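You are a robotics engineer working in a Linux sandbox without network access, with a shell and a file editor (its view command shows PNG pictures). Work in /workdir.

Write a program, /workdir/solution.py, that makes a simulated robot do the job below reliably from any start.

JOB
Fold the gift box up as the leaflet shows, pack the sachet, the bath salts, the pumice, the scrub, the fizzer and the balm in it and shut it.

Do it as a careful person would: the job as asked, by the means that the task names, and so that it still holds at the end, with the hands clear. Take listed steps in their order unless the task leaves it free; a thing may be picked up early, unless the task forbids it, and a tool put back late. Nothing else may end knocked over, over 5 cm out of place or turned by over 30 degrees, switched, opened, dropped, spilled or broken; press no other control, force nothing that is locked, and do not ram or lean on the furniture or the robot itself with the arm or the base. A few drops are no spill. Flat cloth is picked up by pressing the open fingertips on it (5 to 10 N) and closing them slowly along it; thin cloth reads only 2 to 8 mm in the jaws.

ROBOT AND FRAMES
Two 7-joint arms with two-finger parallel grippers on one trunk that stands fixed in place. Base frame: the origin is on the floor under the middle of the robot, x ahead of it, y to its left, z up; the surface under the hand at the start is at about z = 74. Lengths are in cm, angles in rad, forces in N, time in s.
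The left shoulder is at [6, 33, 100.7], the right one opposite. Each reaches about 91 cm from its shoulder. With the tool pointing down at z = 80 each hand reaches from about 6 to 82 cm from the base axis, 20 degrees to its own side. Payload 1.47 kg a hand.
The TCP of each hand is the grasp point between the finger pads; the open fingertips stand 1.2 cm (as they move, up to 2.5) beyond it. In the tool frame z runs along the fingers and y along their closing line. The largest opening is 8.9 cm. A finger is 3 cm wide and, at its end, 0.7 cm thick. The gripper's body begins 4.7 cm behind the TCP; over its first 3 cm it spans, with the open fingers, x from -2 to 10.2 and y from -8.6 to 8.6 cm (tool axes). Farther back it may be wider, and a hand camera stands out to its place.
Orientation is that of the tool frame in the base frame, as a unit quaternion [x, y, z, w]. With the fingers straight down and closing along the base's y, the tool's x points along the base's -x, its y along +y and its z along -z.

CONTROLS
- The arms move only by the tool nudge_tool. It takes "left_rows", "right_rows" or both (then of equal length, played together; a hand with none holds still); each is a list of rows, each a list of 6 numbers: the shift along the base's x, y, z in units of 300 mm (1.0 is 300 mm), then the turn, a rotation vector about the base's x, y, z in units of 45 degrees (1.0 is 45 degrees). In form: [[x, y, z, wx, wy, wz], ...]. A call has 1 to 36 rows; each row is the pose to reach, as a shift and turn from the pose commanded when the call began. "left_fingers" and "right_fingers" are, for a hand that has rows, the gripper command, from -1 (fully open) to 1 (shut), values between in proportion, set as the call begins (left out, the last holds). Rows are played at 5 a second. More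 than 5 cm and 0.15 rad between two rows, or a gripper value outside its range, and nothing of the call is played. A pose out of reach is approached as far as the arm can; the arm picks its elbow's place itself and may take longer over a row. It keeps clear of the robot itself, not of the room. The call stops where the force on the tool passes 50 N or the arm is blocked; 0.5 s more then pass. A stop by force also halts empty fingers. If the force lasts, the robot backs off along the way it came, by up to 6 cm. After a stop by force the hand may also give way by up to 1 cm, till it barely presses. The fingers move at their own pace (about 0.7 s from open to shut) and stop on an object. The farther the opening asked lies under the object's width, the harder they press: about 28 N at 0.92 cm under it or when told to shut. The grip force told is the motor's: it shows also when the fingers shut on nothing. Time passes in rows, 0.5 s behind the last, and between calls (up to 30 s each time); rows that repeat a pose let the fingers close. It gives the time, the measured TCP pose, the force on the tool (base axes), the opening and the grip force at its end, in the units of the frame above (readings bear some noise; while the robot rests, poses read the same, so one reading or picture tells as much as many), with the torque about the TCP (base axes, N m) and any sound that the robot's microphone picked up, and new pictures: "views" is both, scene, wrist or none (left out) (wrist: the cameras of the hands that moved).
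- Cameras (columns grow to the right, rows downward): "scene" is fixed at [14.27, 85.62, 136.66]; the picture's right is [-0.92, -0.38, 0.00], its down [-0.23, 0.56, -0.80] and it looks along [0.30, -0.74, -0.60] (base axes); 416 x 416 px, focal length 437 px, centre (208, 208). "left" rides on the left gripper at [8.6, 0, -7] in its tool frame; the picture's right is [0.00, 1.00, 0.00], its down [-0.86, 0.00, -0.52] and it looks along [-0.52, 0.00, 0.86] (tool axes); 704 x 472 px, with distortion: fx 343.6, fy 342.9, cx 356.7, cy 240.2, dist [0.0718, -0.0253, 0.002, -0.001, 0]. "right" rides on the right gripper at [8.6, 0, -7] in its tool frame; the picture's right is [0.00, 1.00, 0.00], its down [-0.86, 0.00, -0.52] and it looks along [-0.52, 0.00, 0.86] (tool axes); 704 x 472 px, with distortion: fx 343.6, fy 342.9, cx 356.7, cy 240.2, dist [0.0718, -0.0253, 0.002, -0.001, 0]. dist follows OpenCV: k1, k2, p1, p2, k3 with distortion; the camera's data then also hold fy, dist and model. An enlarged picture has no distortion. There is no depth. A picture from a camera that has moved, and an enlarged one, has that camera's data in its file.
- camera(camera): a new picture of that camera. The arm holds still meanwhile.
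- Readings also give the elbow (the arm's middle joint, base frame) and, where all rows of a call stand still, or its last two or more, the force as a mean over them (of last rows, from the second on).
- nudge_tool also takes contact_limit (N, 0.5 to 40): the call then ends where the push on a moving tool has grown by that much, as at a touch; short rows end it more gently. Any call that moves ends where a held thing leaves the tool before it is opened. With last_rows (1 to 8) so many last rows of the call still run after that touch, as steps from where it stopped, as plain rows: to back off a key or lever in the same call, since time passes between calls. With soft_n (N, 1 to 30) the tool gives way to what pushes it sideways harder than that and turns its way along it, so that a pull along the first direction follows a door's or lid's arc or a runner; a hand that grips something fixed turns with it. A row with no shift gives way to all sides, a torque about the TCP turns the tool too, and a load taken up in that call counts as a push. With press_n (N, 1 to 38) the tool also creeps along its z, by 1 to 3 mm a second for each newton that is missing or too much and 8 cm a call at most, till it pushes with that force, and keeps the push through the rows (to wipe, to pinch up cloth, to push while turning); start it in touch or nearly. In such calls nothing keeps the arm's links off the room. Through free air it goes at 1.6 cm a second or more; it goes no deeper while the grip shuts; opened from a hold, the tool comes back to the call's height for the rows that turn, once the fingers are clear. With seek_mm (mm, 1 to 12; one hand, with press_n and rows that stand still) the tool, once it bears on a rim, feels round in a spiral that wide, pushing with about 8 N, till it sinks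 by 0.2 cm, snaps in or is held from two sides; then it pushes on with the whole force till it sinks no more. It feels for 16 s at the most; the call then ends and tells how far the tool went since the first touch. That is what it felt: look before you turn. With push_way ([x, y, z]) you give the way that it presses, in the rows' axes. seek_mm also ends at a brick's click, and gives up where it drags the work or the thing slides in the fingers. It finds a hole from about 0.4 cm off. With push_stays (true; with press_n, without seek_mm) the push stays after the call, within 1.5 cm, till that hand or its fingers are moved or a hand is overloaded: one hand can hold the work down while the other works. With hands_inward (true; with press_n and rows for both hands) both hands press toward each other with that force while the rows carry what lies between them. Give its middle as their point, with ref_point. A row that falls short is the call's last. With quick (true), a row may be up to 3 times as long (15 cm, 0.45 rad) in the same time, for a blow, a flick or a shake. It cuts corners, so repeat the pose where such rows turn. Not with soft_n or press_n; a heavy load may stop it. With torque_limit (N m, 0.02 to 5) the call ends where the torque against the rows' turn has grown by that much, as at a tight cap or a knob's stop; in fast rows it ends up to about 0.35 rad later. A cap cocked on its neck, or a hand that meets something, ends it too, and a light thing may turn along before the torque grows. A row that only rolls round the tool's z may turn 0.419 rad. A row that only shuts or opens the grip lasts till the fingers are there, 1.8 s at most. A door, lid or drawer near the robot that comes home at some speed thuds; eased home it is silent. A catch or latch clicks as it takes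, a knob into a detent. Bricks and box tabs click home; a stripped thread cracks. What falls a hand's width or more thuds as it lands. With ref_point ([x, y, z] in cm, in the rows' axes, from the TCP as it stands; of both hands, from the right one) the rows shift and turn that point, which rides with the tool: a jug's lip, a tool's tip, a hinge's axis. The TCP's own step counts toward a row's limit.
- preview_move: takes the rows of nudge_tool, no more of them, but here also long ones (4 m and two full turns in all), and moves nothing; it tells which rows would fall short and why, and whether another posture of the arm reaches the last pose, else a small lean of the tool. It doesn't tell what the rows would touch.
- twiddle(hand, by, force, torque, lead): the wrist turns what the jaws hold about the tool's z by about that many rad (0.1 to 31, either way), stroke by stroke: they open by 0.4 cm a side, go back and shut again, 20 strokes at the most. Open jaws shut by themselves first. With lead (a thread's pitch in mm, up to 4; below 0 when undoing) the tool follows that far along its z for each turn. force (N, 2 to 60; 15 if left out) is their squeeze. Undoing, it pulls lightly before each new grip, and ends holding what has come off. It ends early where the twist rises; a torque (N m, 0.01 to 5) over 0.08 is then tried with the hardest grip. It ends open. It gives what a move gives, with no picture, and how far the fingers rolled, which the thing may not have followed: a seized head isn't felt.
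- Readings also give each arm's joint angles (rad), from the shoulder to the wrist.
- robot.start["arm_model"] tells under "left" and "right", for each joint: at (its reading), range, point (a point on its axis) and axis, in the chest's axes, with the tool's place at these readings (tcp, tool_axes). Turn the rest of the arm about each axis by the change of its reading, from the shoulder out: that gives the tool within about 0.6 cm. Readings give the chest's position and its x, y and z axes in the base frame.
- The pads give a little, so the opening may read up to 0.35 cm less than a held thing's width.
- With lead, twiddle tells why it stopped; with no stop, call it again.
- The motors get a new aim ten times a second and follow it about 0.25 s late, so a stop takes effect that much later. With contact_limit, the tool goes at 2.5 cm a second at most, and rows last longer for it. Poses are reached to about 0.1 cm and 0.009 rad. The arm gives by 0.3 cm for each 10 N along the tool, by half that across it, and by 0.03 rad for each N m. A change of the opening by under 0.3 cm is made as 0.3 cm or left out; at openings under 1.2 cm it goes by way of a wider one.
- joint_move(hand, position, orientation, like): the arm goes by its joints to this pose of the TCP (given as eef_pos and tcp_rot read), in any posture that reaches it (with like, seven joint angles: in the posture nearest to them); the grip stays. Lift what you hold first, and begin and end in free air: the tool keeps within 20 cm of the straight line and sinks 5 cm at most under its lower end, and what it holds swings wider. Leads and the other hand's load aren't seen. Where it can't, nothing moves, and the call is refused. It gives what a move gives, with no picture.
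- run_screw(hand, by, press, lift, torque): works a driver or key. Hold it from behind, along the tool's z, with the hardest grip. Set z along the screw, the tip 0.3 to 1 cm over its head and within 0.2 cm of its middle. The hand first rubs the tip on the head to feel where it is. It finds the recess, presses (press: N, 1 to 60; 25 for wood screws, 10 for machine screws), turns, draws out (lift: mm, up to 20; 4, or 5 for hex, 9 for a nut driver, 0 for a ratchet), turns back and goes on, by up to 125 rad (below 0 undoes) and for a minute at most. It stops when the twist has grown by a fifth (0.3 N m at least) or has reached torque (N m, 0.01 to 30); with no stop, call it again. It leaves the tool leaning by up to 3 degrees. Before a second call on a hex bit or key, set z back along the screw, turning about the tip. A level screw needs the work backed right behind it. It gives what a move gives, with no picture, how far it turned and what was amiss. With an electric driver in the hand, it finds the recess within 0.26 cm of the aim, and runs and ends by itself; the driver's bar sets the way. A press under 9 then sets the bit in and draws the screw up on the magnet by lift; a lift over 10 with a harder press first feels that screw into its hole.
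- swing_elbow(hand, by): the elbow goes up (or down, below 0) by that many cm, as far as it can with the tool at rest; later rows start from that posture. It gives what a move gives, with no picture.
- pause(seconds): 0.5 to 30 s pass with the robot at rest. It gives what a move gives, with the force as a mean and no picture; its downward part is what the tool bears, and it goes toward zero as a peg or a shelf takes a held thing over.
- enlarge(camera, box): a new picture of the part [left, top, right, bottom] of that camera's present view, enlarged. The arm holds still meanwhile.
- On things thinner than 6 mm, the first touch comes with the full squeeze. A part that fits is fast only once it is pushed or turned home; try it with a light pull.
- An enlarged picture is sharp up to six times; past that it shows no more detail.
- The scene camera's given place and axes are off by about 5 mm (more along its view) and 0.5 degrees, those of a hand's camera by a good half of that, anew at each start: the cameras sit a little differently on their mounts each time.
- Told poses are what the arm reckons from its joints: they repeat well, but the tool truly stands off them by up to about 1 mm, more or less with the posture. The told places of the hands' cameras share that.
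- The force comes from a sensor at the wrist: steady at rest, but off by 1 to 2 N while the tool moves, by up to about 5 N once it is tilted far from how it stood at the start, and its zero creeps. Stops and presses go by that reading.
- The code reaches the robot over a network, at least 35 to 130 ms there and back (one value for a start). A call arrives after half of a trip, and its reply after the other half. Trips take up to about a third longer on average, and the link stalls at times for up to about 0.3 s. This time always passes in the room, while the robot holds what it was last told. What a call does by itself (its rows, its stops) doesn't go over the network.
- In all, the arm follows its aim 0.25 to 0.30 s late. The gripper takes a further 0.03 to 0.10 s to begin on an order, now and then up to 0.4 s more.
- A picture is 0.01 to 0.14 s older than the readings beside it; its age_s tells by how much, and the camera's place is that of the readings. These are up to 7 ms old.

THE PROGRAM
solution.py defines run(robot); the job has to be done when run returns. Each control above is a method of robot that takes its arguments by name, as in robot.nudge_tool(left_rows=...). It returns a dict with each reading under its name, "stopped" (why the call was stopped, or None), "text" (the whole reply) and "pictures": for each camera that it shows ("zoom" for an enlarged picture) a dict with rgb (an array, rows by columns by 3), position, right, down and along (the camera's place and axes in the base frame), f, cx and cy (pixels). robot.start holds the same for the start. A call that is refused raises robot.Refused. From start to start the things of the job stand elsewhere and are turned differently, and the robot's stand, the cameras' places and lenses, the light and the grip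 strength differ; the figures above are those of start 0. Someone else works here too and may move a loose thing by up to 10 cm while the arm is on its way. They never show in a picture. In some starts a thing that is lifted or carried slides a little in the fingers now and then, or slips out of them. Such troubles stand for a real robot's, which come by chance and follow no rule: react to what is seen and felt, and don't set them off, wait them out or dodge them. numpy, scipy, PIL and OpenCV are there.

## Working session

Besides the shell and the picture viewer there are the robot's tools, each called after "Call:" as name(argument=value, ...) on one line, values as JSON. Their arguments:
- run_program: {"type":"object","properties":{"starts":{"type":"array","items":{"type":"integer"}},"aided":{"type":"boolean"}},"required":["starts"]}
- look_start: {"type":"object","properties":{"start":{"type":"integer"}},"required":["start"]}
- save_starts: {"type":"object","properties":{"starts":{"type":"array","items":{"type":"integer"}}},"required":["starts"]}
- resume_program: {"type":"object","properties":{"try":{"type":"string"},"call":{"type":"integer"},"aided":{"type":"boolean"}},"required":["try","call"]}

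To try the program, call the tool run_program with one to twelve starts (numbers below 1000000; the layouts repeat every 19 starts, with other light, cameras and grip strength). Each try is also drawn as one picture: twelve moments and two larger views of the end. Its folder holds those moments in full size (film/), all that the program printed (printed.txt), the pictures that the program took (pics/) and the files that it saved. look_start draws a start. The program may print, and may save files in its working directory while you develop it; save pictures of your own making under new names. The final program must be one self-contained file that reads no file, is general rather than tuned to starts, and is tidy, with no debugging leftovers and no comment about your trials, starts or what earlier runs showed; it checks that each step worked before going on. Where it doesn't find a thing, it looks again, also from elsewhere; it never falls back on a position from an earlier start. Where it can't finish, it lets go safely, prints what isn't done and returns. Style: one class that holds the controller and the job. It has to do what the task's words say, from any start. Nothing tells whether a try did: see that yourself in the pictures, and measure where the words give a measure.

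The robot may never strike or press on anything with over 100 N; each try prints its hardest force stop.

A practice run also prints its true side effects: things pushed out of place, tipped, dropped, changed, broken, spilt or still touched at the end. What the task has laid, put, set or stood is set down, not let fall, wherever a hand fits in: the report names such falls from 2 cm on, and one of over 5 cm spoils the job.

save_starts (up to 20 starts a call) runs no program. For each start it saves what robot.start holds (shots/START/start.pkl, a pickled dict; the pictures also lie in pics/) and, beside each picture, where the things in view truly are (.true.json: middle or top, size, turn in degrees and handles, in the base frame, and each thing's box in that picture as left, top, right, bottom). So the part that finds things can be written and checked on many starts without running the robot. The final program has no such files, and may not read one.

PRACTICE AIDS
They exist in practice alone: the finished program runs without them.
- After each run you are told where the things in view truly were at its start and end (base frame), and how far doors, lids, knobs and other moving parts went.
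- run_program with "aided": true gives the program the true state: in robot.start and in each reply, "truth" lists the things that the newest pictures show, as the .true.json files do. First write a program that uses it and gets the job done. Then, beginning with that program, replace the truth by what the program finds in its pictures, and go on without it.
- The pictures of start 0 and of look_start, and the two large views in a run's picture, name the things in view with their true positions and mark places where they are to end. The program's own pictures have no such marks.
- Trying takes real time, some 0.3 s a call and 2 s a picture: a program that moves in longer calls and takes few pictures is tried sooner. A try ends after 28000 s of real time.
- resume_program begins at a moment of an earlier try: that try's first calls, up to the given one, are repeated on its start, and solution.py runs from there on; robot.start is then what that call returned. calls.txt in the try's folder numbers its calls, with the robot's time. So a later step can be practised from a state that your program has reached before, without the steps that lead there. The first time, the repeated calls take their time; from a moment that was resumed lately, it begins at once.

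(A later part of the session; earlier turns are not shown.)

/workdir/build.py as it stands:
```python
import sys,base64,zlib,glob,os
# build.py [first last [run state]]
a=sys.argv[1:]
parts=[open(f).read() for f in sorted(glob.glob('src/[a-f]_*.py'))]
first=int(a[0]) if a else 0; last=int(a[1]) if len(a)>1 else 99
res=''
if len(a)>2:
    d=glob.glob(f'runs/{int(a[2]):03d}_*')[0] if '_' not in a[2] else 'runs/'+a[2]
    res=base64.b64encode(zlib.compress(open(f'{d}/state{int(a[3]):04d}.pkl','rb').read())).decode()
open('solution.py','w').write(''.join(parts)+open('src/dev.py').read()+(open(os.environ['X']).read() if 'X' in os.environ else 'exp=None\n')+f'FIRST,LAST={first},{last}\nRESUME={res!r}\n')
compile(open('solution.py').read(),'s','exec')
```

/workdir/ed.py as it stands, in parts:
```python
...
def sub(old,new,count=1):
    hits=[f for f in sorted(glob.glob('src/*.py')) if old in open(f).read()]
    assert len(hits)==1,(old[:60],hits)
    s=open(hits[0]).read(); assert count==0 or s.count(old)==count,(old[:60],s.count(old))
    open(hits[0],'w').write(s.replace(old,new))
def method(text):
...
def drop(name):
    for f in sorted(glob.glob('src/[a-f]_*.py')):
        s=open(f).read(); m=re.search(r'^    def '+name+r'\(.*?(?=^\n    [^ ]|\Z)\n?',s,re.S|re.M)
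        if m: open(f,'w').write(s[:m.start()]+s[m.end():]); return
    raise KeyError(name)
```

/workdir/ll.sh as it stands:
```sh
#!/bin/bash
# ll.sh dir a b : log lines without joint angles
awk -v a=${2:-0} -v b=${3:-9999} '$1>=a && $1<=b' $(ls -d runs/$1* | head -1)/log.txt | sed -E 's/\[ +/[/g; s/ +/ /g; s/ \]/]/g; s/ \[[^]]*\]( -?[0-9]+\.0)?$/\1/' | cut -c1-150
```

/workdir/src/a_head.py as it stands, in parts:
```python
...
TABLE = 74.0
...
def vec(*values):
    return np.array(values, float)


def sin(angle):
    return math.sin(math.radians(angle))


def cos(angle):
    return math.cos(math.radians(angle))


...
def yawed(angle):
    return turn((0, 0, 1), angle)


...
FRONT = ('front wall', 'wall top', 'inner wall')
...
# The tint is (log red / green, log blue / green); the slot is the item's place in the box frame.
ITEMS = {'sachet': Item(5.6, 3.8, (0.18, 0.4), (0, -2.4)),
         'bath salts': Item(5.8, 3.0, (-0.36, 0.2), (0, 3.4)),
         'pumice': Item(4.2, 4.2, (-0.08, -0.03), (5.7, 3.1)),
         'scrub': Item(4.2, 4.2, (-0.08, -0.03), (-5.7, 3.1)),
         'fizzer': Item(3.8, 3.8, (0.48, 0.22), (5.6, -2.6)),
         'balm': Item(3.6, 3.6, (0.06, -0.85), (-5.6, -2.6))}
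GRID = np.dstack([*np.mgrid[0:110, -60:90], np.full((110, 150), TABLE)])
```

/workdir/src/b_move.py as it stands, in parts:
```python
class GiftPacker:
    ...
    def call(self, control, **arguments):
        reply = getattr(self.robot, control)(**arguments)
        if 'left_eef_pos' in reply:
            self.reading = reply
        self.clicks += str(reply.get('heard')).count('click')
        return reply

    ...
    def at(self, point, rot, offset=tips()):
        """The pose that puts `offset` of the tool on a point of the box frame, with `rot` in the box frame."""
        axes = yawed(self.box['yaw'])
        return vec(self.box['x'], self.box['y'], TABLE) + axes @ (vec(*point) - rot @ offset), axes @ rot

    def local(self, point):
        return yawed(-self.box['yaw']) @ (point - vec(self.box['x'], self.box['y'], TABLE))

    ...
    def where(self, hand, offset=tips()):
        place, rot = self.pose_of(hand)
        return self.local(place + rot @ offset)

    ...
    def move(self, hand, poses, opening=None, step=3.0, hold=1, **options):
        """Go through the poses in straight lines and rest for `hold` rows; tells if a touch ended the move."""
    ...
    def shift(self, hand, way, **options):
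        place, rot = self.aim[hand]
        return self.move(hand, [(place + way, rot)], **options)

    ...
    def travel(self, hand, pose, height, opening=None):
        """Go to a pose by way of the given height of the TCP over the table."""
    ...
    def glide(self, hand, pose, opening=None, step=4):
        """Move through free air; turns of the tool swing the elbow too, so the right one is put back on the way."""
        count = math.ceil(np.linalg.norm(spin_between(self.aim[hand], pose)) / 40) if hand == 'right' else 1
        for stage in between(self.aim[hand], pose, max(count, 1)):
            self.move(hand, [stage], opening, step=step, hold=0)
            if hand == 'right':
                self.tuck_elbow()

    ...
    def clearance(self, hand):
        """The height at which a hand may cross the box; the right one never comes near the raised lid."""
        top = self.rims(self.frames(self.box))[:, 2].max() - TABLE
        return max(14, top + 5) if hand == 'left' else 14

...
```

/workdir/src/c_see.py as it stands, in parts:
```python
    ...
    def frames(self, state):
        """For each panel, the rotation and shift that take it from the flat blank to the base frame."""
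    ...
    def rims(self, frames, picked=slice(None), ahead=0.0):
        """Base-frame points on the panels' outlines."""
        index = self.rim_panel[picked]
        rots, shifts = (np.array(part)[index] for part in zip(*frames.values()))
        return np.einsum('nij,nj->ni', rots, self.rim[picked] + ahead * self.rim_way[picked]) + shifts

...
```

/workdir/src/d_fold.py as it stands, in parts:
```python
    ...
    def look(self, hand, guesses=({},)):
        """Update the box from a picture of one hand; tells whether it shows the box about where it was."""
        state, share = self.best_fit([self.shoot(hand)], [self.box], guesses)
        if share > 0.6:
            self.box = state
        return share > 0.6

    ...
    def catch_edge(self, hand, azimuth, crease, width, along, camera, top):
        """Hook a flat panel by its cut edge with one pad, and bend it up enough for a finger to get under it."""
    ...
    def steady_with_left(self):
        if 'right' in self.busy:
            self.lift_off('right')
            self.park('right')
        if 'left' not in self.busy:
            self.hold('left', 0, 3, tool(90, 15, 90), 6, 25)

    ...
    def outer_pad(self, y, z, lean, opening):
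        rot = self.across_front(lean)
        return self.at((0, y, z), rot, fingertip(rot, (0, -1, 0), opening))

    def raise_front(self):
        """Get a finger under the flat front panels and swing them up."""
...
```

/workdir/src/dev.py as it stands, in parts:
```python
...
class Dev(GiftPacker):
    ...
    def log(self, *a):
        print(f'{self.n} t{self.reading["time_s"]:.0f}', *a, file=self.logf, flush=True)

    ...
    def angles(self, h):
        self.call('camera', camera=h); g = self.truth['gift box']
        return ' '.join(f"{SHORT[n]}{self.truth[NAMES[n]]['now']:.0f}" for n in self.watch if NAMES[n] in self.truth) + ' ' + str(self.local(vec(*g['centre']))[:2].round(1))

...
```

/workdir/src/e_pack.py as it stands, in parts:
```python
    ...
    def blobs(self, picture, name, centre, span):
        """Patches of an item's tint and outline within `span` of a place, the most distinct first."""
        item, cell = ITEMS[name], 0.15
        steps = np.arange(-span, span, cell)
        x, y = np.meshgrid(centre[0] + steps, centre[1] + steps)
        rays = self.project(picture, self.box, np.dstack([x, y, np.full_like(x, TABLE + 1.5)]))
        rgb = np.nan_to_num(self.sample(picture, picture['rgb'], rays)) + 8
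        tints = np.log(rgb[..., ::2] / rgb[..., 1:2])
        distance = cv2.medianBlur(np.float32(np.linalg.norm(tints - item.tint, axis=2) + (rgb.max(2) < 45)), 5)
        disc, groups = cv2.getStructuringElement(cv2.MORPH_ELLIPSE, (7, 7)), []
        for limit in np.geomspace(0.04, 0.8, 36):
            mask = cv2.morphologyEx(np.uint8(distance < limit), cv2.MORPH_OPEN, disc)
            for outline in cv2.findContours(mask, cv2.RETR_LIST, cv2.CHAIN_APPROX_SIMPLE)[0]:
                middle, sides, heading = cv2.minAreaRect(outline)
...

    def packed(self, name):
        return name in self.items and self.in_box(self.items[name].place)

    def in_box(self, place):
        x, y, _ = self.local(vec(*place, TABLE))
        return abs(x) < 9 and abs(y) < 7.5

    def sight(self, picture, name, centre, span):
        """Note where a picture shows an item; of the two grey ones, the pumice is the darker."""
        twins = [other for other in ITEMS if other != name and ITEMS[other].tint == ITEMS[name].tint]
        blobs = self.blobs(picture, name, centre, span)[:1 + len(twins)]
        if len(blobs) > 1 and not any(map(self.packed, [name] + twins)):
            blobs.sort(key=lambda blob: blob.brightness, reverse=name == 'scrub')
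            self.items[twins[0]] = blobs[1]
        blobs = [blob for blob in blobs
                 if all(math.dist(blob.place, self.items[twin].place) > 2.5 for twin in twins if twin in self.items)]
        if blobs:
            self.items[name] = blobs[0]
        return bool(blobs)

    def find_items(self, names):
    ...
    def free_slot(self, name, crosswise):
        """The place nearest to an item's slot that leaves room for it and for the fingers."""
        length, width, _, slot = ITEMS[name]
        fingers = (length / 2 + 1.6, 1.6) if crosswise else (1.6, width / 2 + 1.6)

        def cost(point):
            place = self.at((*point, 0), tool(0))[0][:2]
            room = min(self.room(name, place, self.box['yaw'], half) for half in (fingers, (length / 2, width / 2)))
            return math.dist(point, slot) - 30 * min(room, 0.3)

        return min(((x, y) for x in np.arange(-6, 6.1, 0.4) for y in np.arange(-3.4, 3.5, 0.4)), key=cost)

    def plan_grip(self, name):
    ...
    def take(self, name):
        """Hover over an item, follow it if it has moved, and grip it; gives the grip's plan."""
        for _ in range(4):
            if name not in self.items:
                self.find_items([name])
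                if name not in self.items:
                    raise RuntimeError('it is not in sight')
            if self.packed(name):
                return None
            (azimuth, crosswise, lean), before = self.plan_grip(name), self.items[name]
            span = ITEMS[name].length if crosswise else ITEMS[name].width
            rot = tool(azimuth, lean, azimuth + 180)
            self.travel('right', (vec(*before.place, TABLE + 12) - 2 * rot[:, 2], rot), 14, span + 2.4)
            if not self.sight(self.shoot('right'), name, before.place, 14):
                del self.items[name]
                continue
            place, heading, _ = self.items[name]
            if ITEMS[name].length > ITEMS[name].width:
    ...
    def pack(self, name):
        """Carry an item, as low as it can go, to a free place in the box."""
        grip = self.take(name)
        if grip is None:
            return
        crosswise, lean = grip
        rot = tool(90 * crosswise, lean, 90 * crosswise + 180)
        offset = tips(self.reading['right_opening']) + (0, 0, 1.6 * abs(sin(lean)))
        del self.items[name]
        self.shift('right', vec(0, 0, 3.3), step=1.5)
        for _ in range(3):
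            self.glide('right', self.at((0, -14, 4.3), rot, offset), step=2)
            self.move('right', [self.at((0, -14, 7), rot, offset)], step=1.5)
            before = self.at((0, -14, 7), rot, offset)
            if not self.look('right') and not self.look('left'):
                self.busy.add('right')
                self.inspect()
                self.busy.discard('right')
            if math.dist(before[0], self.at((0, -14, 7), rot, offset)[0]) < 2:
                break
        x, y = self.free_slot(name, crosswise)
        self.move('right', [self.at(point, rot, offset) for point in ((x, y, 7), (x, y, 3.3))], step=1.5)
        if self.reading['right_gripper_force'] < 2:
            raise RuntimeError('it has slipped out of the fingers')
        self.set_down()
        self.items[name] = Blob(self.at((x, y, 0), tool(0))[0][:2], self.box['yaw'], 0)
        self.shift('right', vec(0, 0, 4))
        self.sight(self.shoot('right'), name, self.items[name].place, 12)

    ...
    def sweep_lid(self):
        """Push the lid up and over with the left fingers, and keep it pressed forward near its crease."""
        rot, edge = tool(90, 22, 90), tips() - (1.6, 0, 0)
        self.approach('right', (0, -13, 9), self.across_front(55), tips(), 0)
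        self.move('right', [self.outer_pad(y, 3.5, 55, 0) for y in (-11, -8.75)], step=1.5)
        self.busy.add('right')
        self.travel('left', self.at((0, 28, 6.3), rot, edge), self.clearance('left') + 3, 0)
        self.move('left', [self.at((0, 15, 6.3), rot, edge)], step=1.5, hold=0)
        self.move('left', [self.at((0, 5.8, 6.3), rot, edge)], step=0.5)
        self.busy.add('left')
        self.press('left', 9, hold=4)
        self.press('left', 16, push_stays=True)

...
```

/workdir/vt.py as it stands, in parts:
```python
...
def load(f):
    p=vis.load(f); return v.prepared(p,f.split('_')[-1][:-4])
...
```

```bash
cd /workdir; grep -v '   \.' runs/063_start18/log.txt | sed -E 's/\[ +/[/g; s/ +/ /g' | cut -c1-150; awk '/ r \[/{print $NF}' runs/063_start18/log.txt | sort -n | head -3
```

```text
320 t626 sight sachet [61.8 -12.1] e [0.1 -0. ] 0
320 t626 sight bath salts [44. -21.] e [-0.2 -0.2] 0
320 t626 sight pumice [53. -12.] e [0.1 0. ] 0
320 t626 sight scrub [43.9 -12.1] e [-0.2 0.1] 0
320 t626 sight fizzer [62.1 -21. ] e [0.3 -0.2] 0
320 t626 sight balm [53. -21.] e [-0. -0.2] 0
320 t626 == packing the sachet
320 t626 grip [95. 0. 0.]
323 t631 SWING 25 [1.0, -10.5, 119.61]
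327 t635 sight sachet [61.7 -12.5] e [0. -0.4] 0
337 t650 look0 r 25/31 42.90 19.09 -0.1 e(-0.1 0.2 -0.1) fwr90 wt90/81 iw90/98 bw27 l19 fl53 nw90 nfe85/90 nbe92 nwg101 fw88 ffe82/90 fbe87 fwg101
337 t650 slot [0. -2.6]
339 t655 STOP stopped in row 2 (right hand): the force on the tool changed by as much as was asked; the commanded pose now l
343 t660 sight sachet [43. 16.5] e [-0.2 -0. ] 0
343 t660 == packing the bath salts
343 t660 grip [86. 0. 0.]
348 t667 SWING 37 [3.61, -9.1, 118.3]
350 t668 sight bath salts [44.2 -21.2] e [-0. -0.4] 0
359 t682 look1 r 26/30 42.87 19.06 -0.1 e(-0.1 0.2 -0.1) fwr90 wt90/81 iw90/98 bw27 l19 fl53 nw90 nfe85/90 nbe92 nwg101 fw88 ffe83/90 fbe87 fwg101
359 t682 slot [0. 3.4]
361 t689 STOP stopped in row 2 (right hand): the force on the tool changed by as much as was asked; the commanded pose now l
365 t693 sight bath salts [42.9 22.5] e [-0.3 0.1] 0
365 t693 == packing the pumice
365 t693 grip [34. 0. 3.]
369 t698 sight pumice [52.5 -12.3] e [-0.4 -0.3] 0
376 t708 look2 r 23/26 42.90 19.07 -0.1 e(-0.1 0.1 -0.1) fwr90 wt90/81 iw90/98 bw27 l19 fl53 nw90 nfe85/90 nbe92 nwg101 fw88 ffe84/90 fbe87 fwg101
376 t708 slot [5.6 3. ]
378 t715 STOP stopped in row 2 (right hand): the force on the tool changed by as much as was asked; the commanded pose now l
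382 t720 sight pumice [48.9 22.1] e [-0.1 0.1] 0
382 t720 == packing the scrub
382 t720 grip [38. 0. 0.]
386 t724 sight scrub [43.7 -12.5] e [-0.4 -0.3] 0
393 t735 look3 r 24/27 42.88 19.11 -0.1 e(-0.1 0.1 -0.1) fwr90 wt90/81 iw90/98 bw27 l19 fl53 nw90 nfe85/90 nbe92 nwg101 fw88 ffe84/90 fbe87 fwg101
393 t735 slot [-5.6 3. ]
395 t741 STOP stopped in row 2 (right hand): the force on the tool changed by as much as was asked; the commanded pose now l
399 t746 sight scrub [37.6 22.1] e [-0.2 0. ] 0
399 t746 == packing the fizzer
399 t746 grip [22. 0. 0.]
403 t751 sight fizzer [61.3 -21. ] e [-0.5 -0.2] 0
410 t764 look4 r 24/27 42.90 19.07 -0.1 e(-0.1 0.1 -0.1) fwr90 wt90/81 iw90/98 bw27 l19 fl53 nw90 nfe85/90 nbe92 nwg101 fw88 ffe84/90 fbe87 fwg101
410 t764 slot [5.6 -3. ]
412 t770 STOP stopped in row 2 (right hand): the force on the tool changed by as much as was asked; the commanded pose now l
416 t775 sight fizzer [48.8 16. ] e [-0.3 -0. ] 0
416 t775 == packing the balm
416 t775 grip [24. 0. 0.]
420 t779 sight balm [53. -20.7] e [-0. 0.1] 0
425 t790 STOP stopped in row 14 (right hand): the held thing left the tool; the commanded pose is now the measured one
439 t804 look5 lr 439/446 42.92 19.02 -0.2 e(-0.1 0.0 -0.2) fwr89 wt90/81 iw90/98 bw27 l19 fl52 nw91 nfe85/90 nbe92 nwg101 fw88 ffe84/90 fbe88 fwg101
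443 t808 sight balm [44.8 -0.1] e [-0. 0.] 0
443 t808 grip [50. 0. 0.]
448 t815 sight balm [44.8 -0.1] e [-0. -0.] 0
456 t826 look6 r 25/27 42.86 19.07 -0.1 e(-0.1 0.1 -0.1) fwr89 wt90/81 iw90/98 bw27 l19 fl52 nw91 nfe85/90 nbe92 nwg101 fw88 ffe84/90 fbe88 fwg101
456 t826 slot [-5.6 -3. ]
458 t831 STOP stopped in row 1 (right hand): the force on the tool changed by as much as was asked; the commanded pose now l
462 t836 sight balm False
462 t836 == shutting the lid
465 t840 SWING 37 [-1.0, -9.42, 117.5]
468 t842 look7 r 178/183 42.95 19.03 -0.2 e(-0.0 0.0 -0.2) fwr89 wt90/81 iw90/98 bw27 l19 fl53 nw90 nfe85/90 nbe92 nwg101 fw89 ffe84/90 fbe88 fwg100
480 t875 STOP stopped in row 4 (right hand): the held thing left the tool; the commanded pose is now the measured one
493 t891 look8 lr 312/323 43.21 18.45 -1.2 e(-0.1 -0.1 -0.2) fwr89 wt90/81 iw90/98 bw85 l84 fl85/92 nw90 nfe85/90 nbe92/89 nwg101 fw91/89 ffe84/90 fbe
497 t897 SWING 38 [3.1, -7.3, 115.4]
499 t898 look9 r 104/123 43.19 18.65 -1.3 e(-0.1 0.1 -0.3) fwr89 wt90/81 iw90/98 bw86 l84 fl85/92 nw90 nfe85/90 nbe92/89 nwg101 fw91/89 ffe84/90 fbe88
511 t930 STOP stopped in row 3 (right hand): the held thing left the tool; the commanded pose is now the measured one
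524 t946 look10 lr 313/322 43.26 18.35 -1.5 e(-0.0 -0.1 0.5) fwr89 wt90/81 iw90/98 bw86 l86 fl85/91 nw90 nfe85/90 nbe92/89 nwg101 fw92 ffe84/90 fbe88 
529 t952 look11 r 106/123 43.27 18.54 -1.6 e(-0.0 0.0 0.4) fwr89 wt90/81 iw90/98 bw86 l86 fl85/91 nw90 nfe85/90 nbe92/89 nwg101 fw92 ffe84/90 fbe88 fw
544 t988 STOP stopped in row 3 (right hand): the held thing left the tool; the commanded pose is now the measured one
553 t997 look12 lr 341/344 43.39 18.52 -1.8 e(-0.1 0.0 0.2) fwr89 wt90/81 iw90/98 bw89 l92 fl85 nw92 nfe85/90 nbe92/89 nwg101 fw91 ffe85/90 fbe88 fwg1
-23.0
-19.0
-19.0
```

```bash
cd /workdir && ./ll.sh 063_start18 462 553 | grep -v "tuck\|UNW" | cut -c1-90; grep -n "" runs/063_start18/calls.txt | sed -n '478,484p' | cut -c1-250
```

```text
462 t836 sight balm False
462 t836 == shutting the lid
463 t837 . move r [-5.61 -3.03 13.2] [-0.3 0.2 -0.6] 4.45 g0 -8.0
464 t839 . move r [-2.82 -7.87 12.68] [1.5 -0.3 -0.6] 0.0 g22 -14.0
465 t840 SWING 37
466 t841 . move r [-0.03 -13. 12.62] [2.9 -0.5 -1.3] 0.0 g23 -12.0
467 t842 . move r [-0.06 -13.02 8.94] [3.2 -0.3 -1.3] 0.0 g23 -11.0
468 t842 look7 r 178/183 42.95 19.03 -0.2 e(-0.0 0.0 -0.2) fwr89 wt90/81 iw90/98 bw27 l19 
469 t845 . move r [-0.1 -8.75 3.53] [2.7 -0.7 -0.8] 0.0 g23 -8.0
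470 t846 . move l [1.02 22.03 30.67] [-0.2 -0.1 0.2] 3.0 g0
471 t848 . move l [-0.01 29.48 23.02] [-0.1 0.2 -0.3] 0.0 g23
472 t850 . move l [-0.05 29.46 5.67] [0.1 0. -0.1] 0.0 g22
473 t853 . move l [0.4 17.09 6.76] [-3.5 8.5 18.8] 0.0 g23
474 t858 . move l [0.17 7.61 6.31] [-1.6 7.7 12.] 0.0 g22
475 t859 . move l [0.2 7.52 6.31] [-0.8 6.6 9.6] 0.0 g22
476 t860 . move l [-0.06 7.18 5.67] [-1.5 3.5 11.2] 0.0 g22
477 t864 . move r [-0.09 -6.11 13.61] [0.3 0. -0.2] 3.39 g0 -7.0
478 t870 . move r [0.02 -5.29 6.76] [2.5 -3.2 -0.1] 3.44 g2 -7.0
479 t874 . move r [-0.08 -5.26 7.08] [-6.9 5.8 28.3] 3.75 g14 -5.0
480 t875 STOP stopped in row 4 (right hand): the held thing left the tool; the commanded p
480 t875 . move r [-0.05 -5.58 7.45] [-4.2 6.3 21.8] 3.25 g0 -5.0
481 t877 . move r [-0.02 -5.63 7.25] [-4.3 4.1 17.1] 3.44 g3 -5.0
482 t878 . shut_lid l [-0.02 7.27 8.68] [-0.2 -0.2 0.1] 0.0 g23
483 t880 . move l [-0.1 7.29 13.4] [0.4 -0.3 -0.3] 0.0 g23
484 t881 . shut_lid r [0.04 -6.09 10.39] [-0.3 0.1 -0.1] 3.36 g0 -6.0
485 t882 . move r [0.02 -6.06 15.18] [0.1 0.1 -0.2] 3.36 g0 -6.0
486 t883 . move l [-0.08 7.28 13.37] [0.4 -0.2 -0.1] 0.0 g23
487 t886 . move l [1.07 22.03 30.67] [-0.4 -0. 0.7] 0.0 g22
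488 t887 . move l [1.07 22.03 30.63] [-0.3 -0.1 0.6] 0.0 g23
489 t888 . move r [0.02 -6.05 15.15] [0.1 0.3 -0.] 3.36 g0 -6.0
490 t890 . move r [6.4 -18.64 18.67] [0.4 0.3 0.] 3.36 g0 -9.0
491 t891 . move r [6.42 -18.62 18.67] [0.7 0.2 -0.] 3.36 g0 -9.0
493 t891 look8 lr 312/323 43.21 18.45 -1.2 e(-0.1 -0.1 -0.2) fwr89 wt90/81 iw90/98 bw85 l8
494 t893 . move r [6.49 -17.92 18.67] [0.6 0.2 -0.] 3.36 g0 -9.0
495 t894 . move r [3.15 -15.31 15.51] [1.4 -0.2 -0.9] 0.0 g23 -11.0
496 t895 . move r [-0.07 -12.96 12.62] [2.9 -0.3 -1.] 0.0 g23 -14.0
497 t897 SWING 38
498 t898 . move r [-0.03 -13.02 9.01] [2.7 -0.3 -0.8] 0.0 g23 -6.0
499 t898 look9 r 104/123 43.19 18.65 -1.3 e(-0.1 0.1 -0.3) fwr89 wt90/81 iw90/98 bw86 l84 
500 t900 . move r [-0.02 -8.68 3.5] [2.7 -0.4 -1.2] 0.0 g23 -5.0
501 t901 . move l [0.37 22.41 30.64] [-0.1 -0.1 0.6] 0.0 g23
502 t904 . move l [0.03 29.5 14.68] [0.3 0.2 -0.1] 0.0 g23
503 t905 . move l [-0.04 29.5 5.67] [0.1 -0.3 0.1] 0.0 g23
504 t908 . move l [-0.05 16.5 5.63] [-0.1 0.1 0.3] 0.0 g22
505 t913 . move l [-0.05 7.25 5.65] [-0.1 -0.1 -0.1] 0.0 g23
506 t914 . move l [0.04 7.31 5.46] [-3.2 0.1 8.6] 0.0 g22
507 t916 . move l [0.06 7.31 5.44] [-5.2 0.1 15.4] 0.0 g22
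508 t919 . move r [-0.09 -6.01 13.68] [0.7 0. -0.5] 3.39 g0 -5.0
509 t925 . move r [0.07 -5.11 6.98] [2.8 -0.7 2.6] 3.56 g0 -5.0
510 t929 . move r [0.03 -5.28 6.73] [-0.2 9.8 21.2] 3.67 g9 -4.0
511 t930 STOP stopped in row 3 (right hand): the held thing left the tool; the commanded p
511 t930 . move r [0.09 -5.4 7.02] [-0.8 8.9 18.9] 3.33 g0 -4.0
512 t932 . move r [0.08 -5.76 6.94] [-0.3 5.8 16.4] 3.39 g3 -4.0
513 t933 . shut_lid l [-0. 7.33 8.66] [-0.1 -0.3 0.4] 0.0 g23
514 t935 . move l [-0.06 7.36 13.43] [0.1 -0.2 -0.3] 0.0 g23
515 t936 . shut_lid r [-0.08 -6.07 9.94] [-0.1 0.1 -0.] 3.28 g0 -4.0
516 t937 . move r [-0.01 -6.09 14.84] [0.2 0.5 0.] 3.28 g0 -4.0
517 t938 . move l [-0.03 7.35 13.41] [-0.1 -0.4 -0.1] 0.0 g23
518 t941 . move l [0.59 21.94 30.67] [-0.4 -0.2 0.6] 0.0 g23
519 t942 . move l [0.58 21.93 30.67] [-0.4 -0.2 0.6] 0.0 g22
520 t943 . move r [-0.01 -6.08 14.83] [0.3 0.1 -0.4] 3.28 g0 -4.0
521 t944 . move r [6.81 -18.47 18.63] [-0. 0.5 -0.2] 3.28 g0 -6.0
522 t946 . move r [6.87 -18.59 18.66] [0.3 0.6 -0.3] 3.28 g0 -6.0
524 t946 look10 lr 313/322 43.26 18.35 -1.5 e(-0.0 -0.1 0.5) fwr89 wt90/81 iw90/98 bw86 l8
525 t948 . move r [6.85 -18.26 18.66] [0.3 0.6 -0.3] 3.28 g0 -6.0
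526 t949 . move r [3.42 -15.49 15.51] [1.4 0.4 -0.7] 0.0 g23 -7.0
527 t950 . move r [0.03 -13.04 12.63] [2.4 -0.9 -0.6] 0.0 g23 -8.0
528 t952 . move r [0.06 -13. 9.] [2.6 -0.1 -0.9] 0.0 g22 -8.0
529 t952 look11 r 106/123 43.27 18.54 -1.6 e(-0.0 0.0 0.4) fwr89 wt90/81 iw90/98 bw86 l86 
530 t954 . move r [0. -8.75 3.52] [2.6 -0.6 -1.4] 0.0 g23 -6.0
531 t954 . move l [0.4 22.09 30.66] [-0.2 -0.2 0.7] 0.0 g22
532 t958 . move l [0. 29.41 14.72] [0.5 -0.4 0.6] 0.0 g22
533 t959 . move l [-0.03 29.43 5.72] [-0.1 -0.4 0.1] 0.0 g22
534 t962 . move l [0.03 16.39 5.7] [0.2 -0.5 0.4] 0.0 g22
535 t966 . move l [-0.02 7.2 5.65] [0.1 -0.2 0.] 0.0 g22
536 t968 . move l [0.06 7.23 5.51] [-2.5 -0.1 7.9] 0.0 g21
537 t969 . move l [0.09 7.24 5.49] [-5. -0.2 15.2] 0.0 g22
538 t972 . move r [0.04 -6.04 13.68] [0.6 0.2 -0.6] 3.39 g0 -5.0
539 t978 . move r [0.08 -5.1 6.87] [2.1 0.1 0.3] 3.39 g0 -5.0
540 t982 . move r [0.04 -6.12 5.18] [-0.1 0.2 1.2] 3.39 g0 -4.0
541 t984 . move r [0.04 -6.09 5.07] [-3.1 -1.7 10.] 3.53 g3 -4.0
542 t985 . shut_lid l [-0.02 7.23 8.7] [-0. -0.3 0.4] 0.0 g23
543 t986 . move l [-0.05 7.26 13.42] [0. -0.2 0.5] 0.0 g23
544 t988 STOP stopped in row 3 (right hand): the held thing left the tool; the commanded p
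544 t988 . shut_lid r [0.02 -6.15 7.25] [-0. 0.2 -0.4] 3.39 g0 -4.0
545 t989 . move r [0.04 -6.14 13.09] [0.2 0.6 -0.7] 3.39 g0 -5.0
546 t990 . move l [-0.01 7.26 13.39] [0.2 -0.2 0.4] 0.0 g23
547 t992 . move l [0.46 22.09 30.64] [-0.3 -0.6 0.9] 0.0 g22
548 t994 . move l [0.55 22.05 30.61] [-0.2 -0.5 0.8] 0.0 g23
549 t994 . move r [0.02 -6.13 13.06] [0.1 0.2 -0.4] 3.39 g0 -5.0
550 t996 . move r [6.89 -18.52 18.69] [0.3 0.4 -0.6] 3.39 g0 -6.0
551 t997 . move r [6.89 -18.51 18.65] [0.2 0.1 -0.3] 3.39 g0 -6.0
553 t997 look12 lr 341/344 43.39 18.52 -1.8 e(-0.1 0.0 0.2) fwr89 wt90/81 iw90/98 bw89 l92
478:478 869.8 s nudge_tool
479:479 873.7 s nudge_tool
480:480 875.0 s nudge_tool
481:481 876.8 s nudge_tool
482:482 878.4 s nudge_tool
483:483 879.6 s nudge_tool
484:484 881.2 s nudge_tool
```

View /workdir/runs/063_start18/film.png

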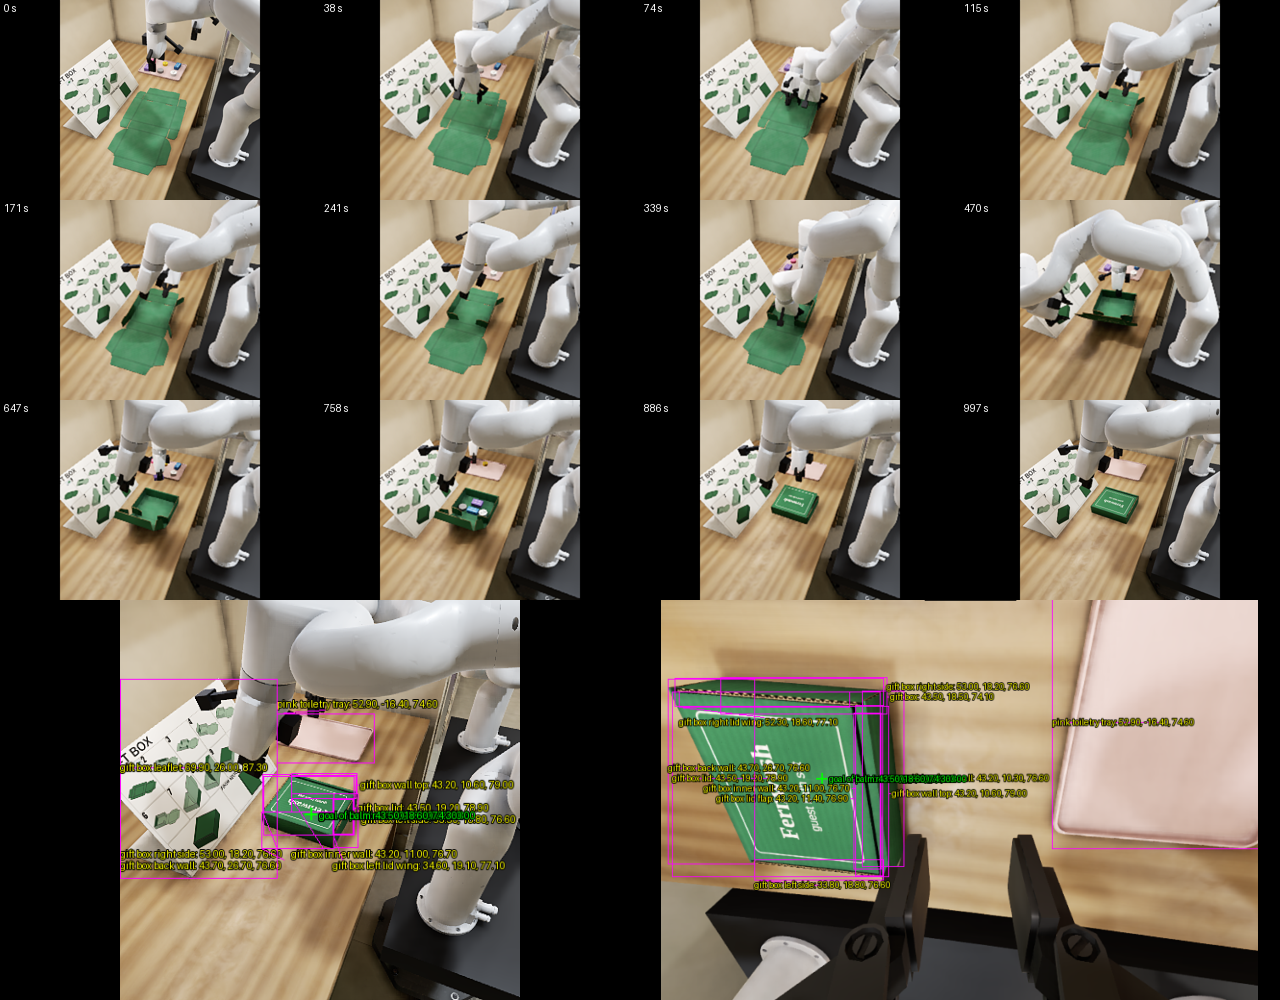

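```bash
cd /workdir && python3 - <<'EOF'
import pickle,numpy as np
for n in (7,8,10,12):
    d=pickle.load(open(f'runs/063_start18/look{n:03d}.pkl','rb')); t=d['truth']; g=t['gift box']
    print(n,g['centre'],g['yaw'],[(k,(np.array(t[k]['centre'])-g['centre']).round(1).tolist()) for k in ('pumice','scrub','fizzer','balm','sachet','bath salts')], t['gift box right lid wing']['now'], t['gift box left lid wing']['now'])
print({k:t[k]['size'] for k in ('pumice','scrub','fizzer','balm','sachet','bath salts')})
EOF
./ll.sh 061_start1 229 262 | cut -c1-140
```

```text
7 [43.0, 19.0, 74.1] 0.0 [('pumice', [6.0, 3.0, 1.1]), ('scrub', [-5.2, 3.1, 1.2]), ('fizzer', [6.1, -3.0, 1.2]), ('balm', [-5.6, -3.0, 1.1]), ('sachet', [0.2, -2.5, 1.2]), ('bath salts', [0.2, 3.4, 1.3])] 101.0 101.1
8 [43.3, 18.6, 74.1] -1.0 [('pumice', [6.9, 0.5, 1.1]), ('scrub', [-5.4, 2.8, 1.2]), ('fizzer', [5.9, -3.3, 1.2]), ('balm', [-5.7, -2.9, 1.1]), ('sachet', [0.2, -2.5, 1.2]), ('bath salts', [0.2, 3.5, 1.3])] 102.0 101.0
10 [43.3, 18.5, 74.1] -2.0 [('pumice', [6.3, 0.3, 1.1]), ('scrub', [-5.4, 2.8, 1.2]), ('fizzer', [5.8, -3.6, 1.2]), ('balm', [-5.7, -2.8, 1.1]), ('sachet', [0.2, -2.5, 1.2]), ('bath salts', [0.3, 3.5, 1.3])] 104.4 100.6
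12 [43.5, 18.5, 74.1] -2.0 [('pumice', [6.3, 0.3, 1.1]), ('scrub', [-5.4, 2.9, 1.2]), ('fizzer', [5.6, -3.6, 1.2]), ('balm', [-5.8, -2.8, 1.1]), ('sachet', [0.1, -2.5, 1.2]), ('bath salts', [0.2, 3.5, 1.3])] 100.4 100.1
{'pumice': [4.2, 4.2, 1.9], 'scrub': [4.2, 4.2, 2.0], 'fizzer': [3.8, 3.8, 2.0], 'balm': [3.6, 3.6, 1.7], 'sachet': [5.6, 3.8, 2.1], 'bath salts': [5.8, 3.0, 2.2]}
229 t432 look32 r 154/244 58.37 21.92 0.4 e(-0.0 0.0 0.4) nw91 nfe84 nbe91 fw86 ffe79 fbe87
229 t432 == the front wall
230 t435 . move r [0.03 -14.55 11.53] [-0. -0.1 0.2] 8.88 g0 -10.0
231 t436 . move r [0.03 -14.56 3.94] [-0. -0.4 0.3] 8.88 g0 -9.0
232 t436 look33 r 45/58 58.31 21.94 0.4 e(-0.1 0.0 0.4) nw91 nfe84 nbe91 fw86 ffe79 fbe87
233 t438 . move r [0.04 -14.46 -0.2] [0.1 -0.3 0.] 8.88 g0 -8.0
234 t439 . move r [0.02 -14.46 -0.91] [0.3 -0.1 0.7] 8.88 g0 -8.0
235 t440 . move r [0.05 -14.49 -0.99] [-0.6 -0.8 4.1] 8.93 g1 -8.0
236 t443 . move r [0.18 -13.77 -1.01] [-4.1 -9.5 5.9] 8.93 g0 -8.0
237 t445 . move r [0.25 -13.57 0.17] [1. -9.3 0.6] 8.93 g1 -8.0
238 t450 . move r [0.33 -11.45 3.12] [-1.1 -9.5 6.2] 8.93 g1 -8.0
239 t452 . move r [0.02 -15.76 6.37] [-0. -0.3 0.] 8.88 g0 -9.0
240 t452 look34 r 42/52 58.49 22.16 0.7 e(-0.1 0.1 -0.3) wt11/15 iw11/4 nw91 nfe84 nbe91 fw86 ffe80 fbe87
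241 t453 . move r [0.05 -22.74 9.56] [0.2 -0.3 0.2] 4.96 g0 -10.0
242 t454 . move r [-0.05 -22.75 7.76] [0.1 -0.1 0.2] 4.96 g0 -10.0
243 t458 . move r [-0.01 -13.28 7.96] [1. -2.6 1.5] 5.04 g0 -9.0
244 t461 . move r [0.37 -11.76 5.51] [3.3 -4.4 5.1] 5.33 g2 -14.0
245 t464 . move r [0.66 -7.14 7.67] [2.3 -4.9 20.5] 5.56 g10 -13.0
246 t466 . move r [0.5 -6.79 5.85] [5.2 -3.8 7.7] 5.16 g3 -10.0
247 t468 . move r [0.43 -6.52 5.05] [2.4 -5.4 15.4] 4.88 g7 -6.0
248 t470 . move r [0.45 -6.47 5.] [2.3 -2.8 23.6] 4.99 g10 -6.0
249 t473 . move r [0.5 -6.71 5.18] [-1.2 -4.8 2.9] 6.84 g0 -6.0
250 t474 . move r [-1.04 -6.71 6.27] [3.3 0.2 -6.1] 6.72 g0 -6.0
250 t474 SHORT right 2.82
251 t475 STOP stopped in row 4 (left hand): the held thing left the tool; the commanded pose is now the measured one
251 t475 . let_go r [-0.86 -6.44 10.99] [0.3 -0.3 0.2] 6.55 g0 -7.0
252 t477 . move r [-0.86 -6.44 11.31] [0.3 -0.2 0.] 6.43 g0 -7.0
253 t478 . move l [0.22 2.67 -0.53] [1. 0. 15.8] 8.11 g7
254 t479 STOP stopped in row 3 (left hand): the held thing left the tool; the commanded pose is now the measured one
254 t479 . move l [-0.6 3.68 2.3] [-0.5 -0.4 0.2] 7.75 g0
255 t481 . move l [0.29 3.83 4.03] [-0.2 -0.2 0.3] 7.75 g0
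256 t482 . let_go l [0.3 3.81 8.03] [-0.3 -0.3 0.4] 7.75 g0
257 t483 . move l [0.25 3.8 8.97] [-0.4 -0.2 0.2] 7.75 g0
258 t486 . move l [-0.81 11.02 20.66] [-0.3 -0.6 0.] 7.75 g0
259 t488 . move l [-0.77 10.99 20.67] [-0.4 -0.3 0.] 7.75 g0
260 t490 . move r [4.6 -17.24 18.93] [0.4 -0.3 0.5] 6.43 g0 -14.0
261 t492 . move r [4.65 -17.36 19.02] [0.2 -0.1 0.3] 6.43 g0 -14.0
```

```bash
cd /workdir && cat > e.py <<'EOF'
from ed import *
sub("(0.18, 0.4), (0, -2.4))","(0.18, 0.4), (0.2, -2.5))")
sub("(-0.36, 0.2), (0, 3.4))","(-0.36, 0.2), (-0.3, 3.4))")
sub("(5.7, 3.1)","(5.2, 3.1)")
sub("(-5.7, 3.1)","(-5.2, -2.4)")
sub("(5.6, -2.6)","(5.4, -2.8)")
sub("(-5.6, -2.6)","(-5.5, 3.4)")
sub("np.full_like(x, TABLE + 1.5)","np.full_like(x, TABLE + 2)")
drop('in_box')
method('''
    def packed(self, name):
        """Whether an item lies in the box, clear of where the wings and the flap come down."""
        if name not in self.items:
            return False
        x, y, _ = np.transpose([self.local(vec(*point, TABLE)) for point in self.outline(name)])
        return abs(x).max() < 7.9 and -6.5 < y.min() and y.max() < 8.5

    def outline(self, name):
        (length, width, _, _), blob = ITEMS[name], self.items[name]
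        ring = vec(*((cos(a), sin(a)) for a in range(0, 360, 15)))
        shape = ring if length == width else ring / abs(ring).max(1, keepdims=True)
        return blob.place + shape * (length / 2, width / 2) @ yawed(-blob.heading)[:2, :2]

    def room(self, name, place, azimuth, half):
        """How far a rectangle with these half sides, laid at a place, keeps from the card and the other items."""
        card = self.rims(self.frames(self.box), self.rim_panel > 0)[:, :2]
        points = np.vstack([card] + [self.outline(other) for other in self.items if other != name])
        return (abs((points - place) @ yawed(azimuth)[:2, :2]) - half).max(1).min()
''')
sub('''        return min(((x, y) for x in np.arange(-6, 6.1, 0.4) for y in np.arange(-3.4, 3.5, 0.4)), key=cost)
''','''        across, along = (middle + 0.4 * np.arange(-28, 29) for middle in slot)
        return min(((x, y) for x in across[abs(across) + length / 2 < 7.4] for y in along[abs(along) < 3.7]), key=cost)
''')
sub('''            if self.packed(name):
                return None
''','')
sub('''        grip = self.take(name)
        if grip is None:
            return
        crosswise, lean = grip
''','''        crosswise, lean = self.take(name)
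''')
sub('''        self.shift('right', vec(0, 0, 3.3), step=1.5)
        for _ in range(3):
            self.glide('right', self.at((0, -14, 4.3), rot, offset), step=2)
            self.move('right', [self.at((0, -14, 7), rot, offset)], step=1.5)
''','''        height = 4.3 if self.where('right')[1] < -12 else 7
        self.shift('right', vec(0, 0, height - 1), step=1.5)
        self.glide('right', self.at((0, -14, height), rot, offset), step=2)
        for _ in range(3):
            self.move('right', [self.at((0, -14, 7), rot, offset)], step=1.5)
''')
sub('''        self.travel('left', self.at((0, 28, 6.3), rot, edge), self.clearance('left') + 3, 0)
        self.move('left', [self.at((0, 15, 6.3), rot, edge)], step=1.5, hold=0)
''','''        self.travel('left', self.at((0, 28, 3), rot, edge), self.clearance('left') + 3, 0)
        self.move('left', [self.at(point, rot, edge) for point in ((0, 19, 3.5), (0, 15, 6.3))], step=1.2, hold=0)
''')
EOF
python3 e.py; cat > x.py <<'EOF'
def exp(s):
    s.trace=1; s.watch=FRONT
    s.clicks=0; s.steady_with_left(); s.trace=0; s.catch_edge('right', -90, 13.3, 5.05, vec(0, 0, 0), 0, 60)
    s.look('right', guesses=[dict(zip(FRONT, (0, a, a))) for a in (12, 20, 0)])
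    s.trace=2
    s.raise_front()
    s.call('camera',camera='scene'); s.log(s.angles('right'))
    for y,z in ((-11,3.4),(-9.6,3.7),(-8.3,4)):
        s.move('right',[s.outer_pad(y,z,60,5)],step=0.7,hold=2); s.log(s.angles('right'))
    s.call('camera',camera='scene'); s.call('camera',camera='left')
EOF
X=x.py python3 build.py 0 0 061_start1 229
```

```text
(no output)
```

Call:
resume_program(try="061_start1", call=229, aided=true)

```text
start 1: the program ran to its end; ended at 474 s after 42 calls; force stops 0; side effects: gift box is still touched; gift box front is still touched; gift box inner is still touched; picture: runs/064_start1/film.png
truly, at the start (base frame, cm): gift box middle [67.9, 23.4, 74.1], turned 38.0 degrees; sachet middle [58.6, -13.4, 75.6], turned 65.0 degrees; gift box inside top [67.8, 23.6, 74.3], turned 38.0 degrees; bath salts middle [78.1, -14.5, 75.7], turned 56.0 degrees; pumice middle [66.2, -17.9, 75.5], turned 61.0 degrees; scrub middle [74.0, -22.0, 75.6], turned 53.0 degrees; fizzer middle [62.8, -5.8, 75.6], turned 61.0 degrees; balm middle [70.5, -10.2, 75.4], turned 71.0 degrees; gift box left back ear middle [51.9, 24.2, 74.1], turned to 0.0 degrees (shut 90.0, open 0.0); gift box left side middle [58.4, 16.0, 74.1], turned to 0.0 degrees (shut 90.0, open 0.0); gift box left lid wing middle [46.2, 33.0, 74.1], turned to 0.0 degrees (shut 90.0, open 0.0); pink toiletry tray middle [68.3, -14.0, 74.6], turned 61.0 degrees; gift box left front ear middle [65.1, 7.5, 74.1], turned to -0.0 degrees (shut 90.0, open 0.0); gift box back wall middle [61.3, 31.7, 74.1], turned to -0.0 degrees (shut 90.0, open 0.0); gift box lid middle [55.1, 39.6, 74.1], turned to -0.0 degrees (shut 90.0, open 0.0); gift box front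 wall middle [74.4, 15.1, 74.1], turned to -0.0 degrees (shut 90.0, open 0.0)
truly, at the end (base frame, cm): gift box middle [58.7, 22.2, 74.1], turned 1.0 degrees; gift box inside top [58.7, 22.4, 74.3], turned 1.0 degrees; bath salts middle [78.1, -14.5, 75.7], turned 56.0 degrees; pumice middle [66.2, -17.9, 75.5], turned 61.0 degrees; scrub middle [74.0, -22.0, 75.6], turned 53.0 degrees; fizzer middle [62.8, -5.8, 75.6], turned 61.0 degrees; balm middle [70.5, -10.2, 75.4], turned 71.0 degrees; gift box inner wall middle [58.8, 12.3, 81.6], turned to -10.3 degrees (shut 90.0, open 0.0); gift box wall top middle [58.8, 13.7, 79.3], turned to -19.1 degrees (shut 90.0, open 0.0); gift box front wall middle [58.8, 14.0, 76.6], turned to 87.3 degrees (shut 90.0, open 0.0); gift box back wall middle [58.6, 32.8, 74.1], turned to 0.0 degrees (shut 90.0, open 0.0); gift box left back ear middle [51.6, 29.9, 76.7], turned to 91.2 degrees (shut 90.0, open 0.0); gift box right back ear middle [65.9, 30.2, 76.9], turned to 87.9 degrees (shut 90.0, open 0.0); gift box left front ear middle [51.9, 14.3, 76.7], turned to 89.3 degrees (shut 90.0, open 0.0); gift box right front ear middle [65.9, 14.4, 77.0], turned to 89.1 degrees (shut 90.0, open 0.0); gift box left side middle [48.9, 22.1, 76.6], turned to 87.6 degrees (shut 90.0, open 0.0)
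truly, parts that move: gift box left back ear turns from 90 (shut) to 0 (open) degrees: 0 at the start, -53.8 to 155.2 on the way, 91.2 at the end; gift box left side turns from 90 (shut) to 0 (open) degrees: 0 at the start, 0 to 153.2 on the way, 87.6 at the end; gift box left lid wing turns from 90 (shut) to 0 (open) degrees: 0 at the start, 0 to 0.1 on the way, 0.1 at the end; gift box left front ear turns from 90 (shut) to 0 (open) degrees: -0 at the start, -53.8 to 144.8 on the way, 89.3 at the end; gift box back wall turns from 90 (shut) to 0 (open) degrees: -0 at the start, -0.4 to -0 on the way, 0 at the end; gift box lid turns from 90 (shut) to 0 (open) degrees: -0 at the start, -0 to 0.2 on the way, -0 at the end; gift box front wall turns from 90 (shut) to 0 (open) degrees: -0 at the start, -0 to 87.3 on the way, 87.3 at the end; gift box right back ear turns from 90 (shut) to 0 (open) degrees: 0 at the start, -23 to 149.1 on the way, 87.9 at the end
done 271 473.7
```

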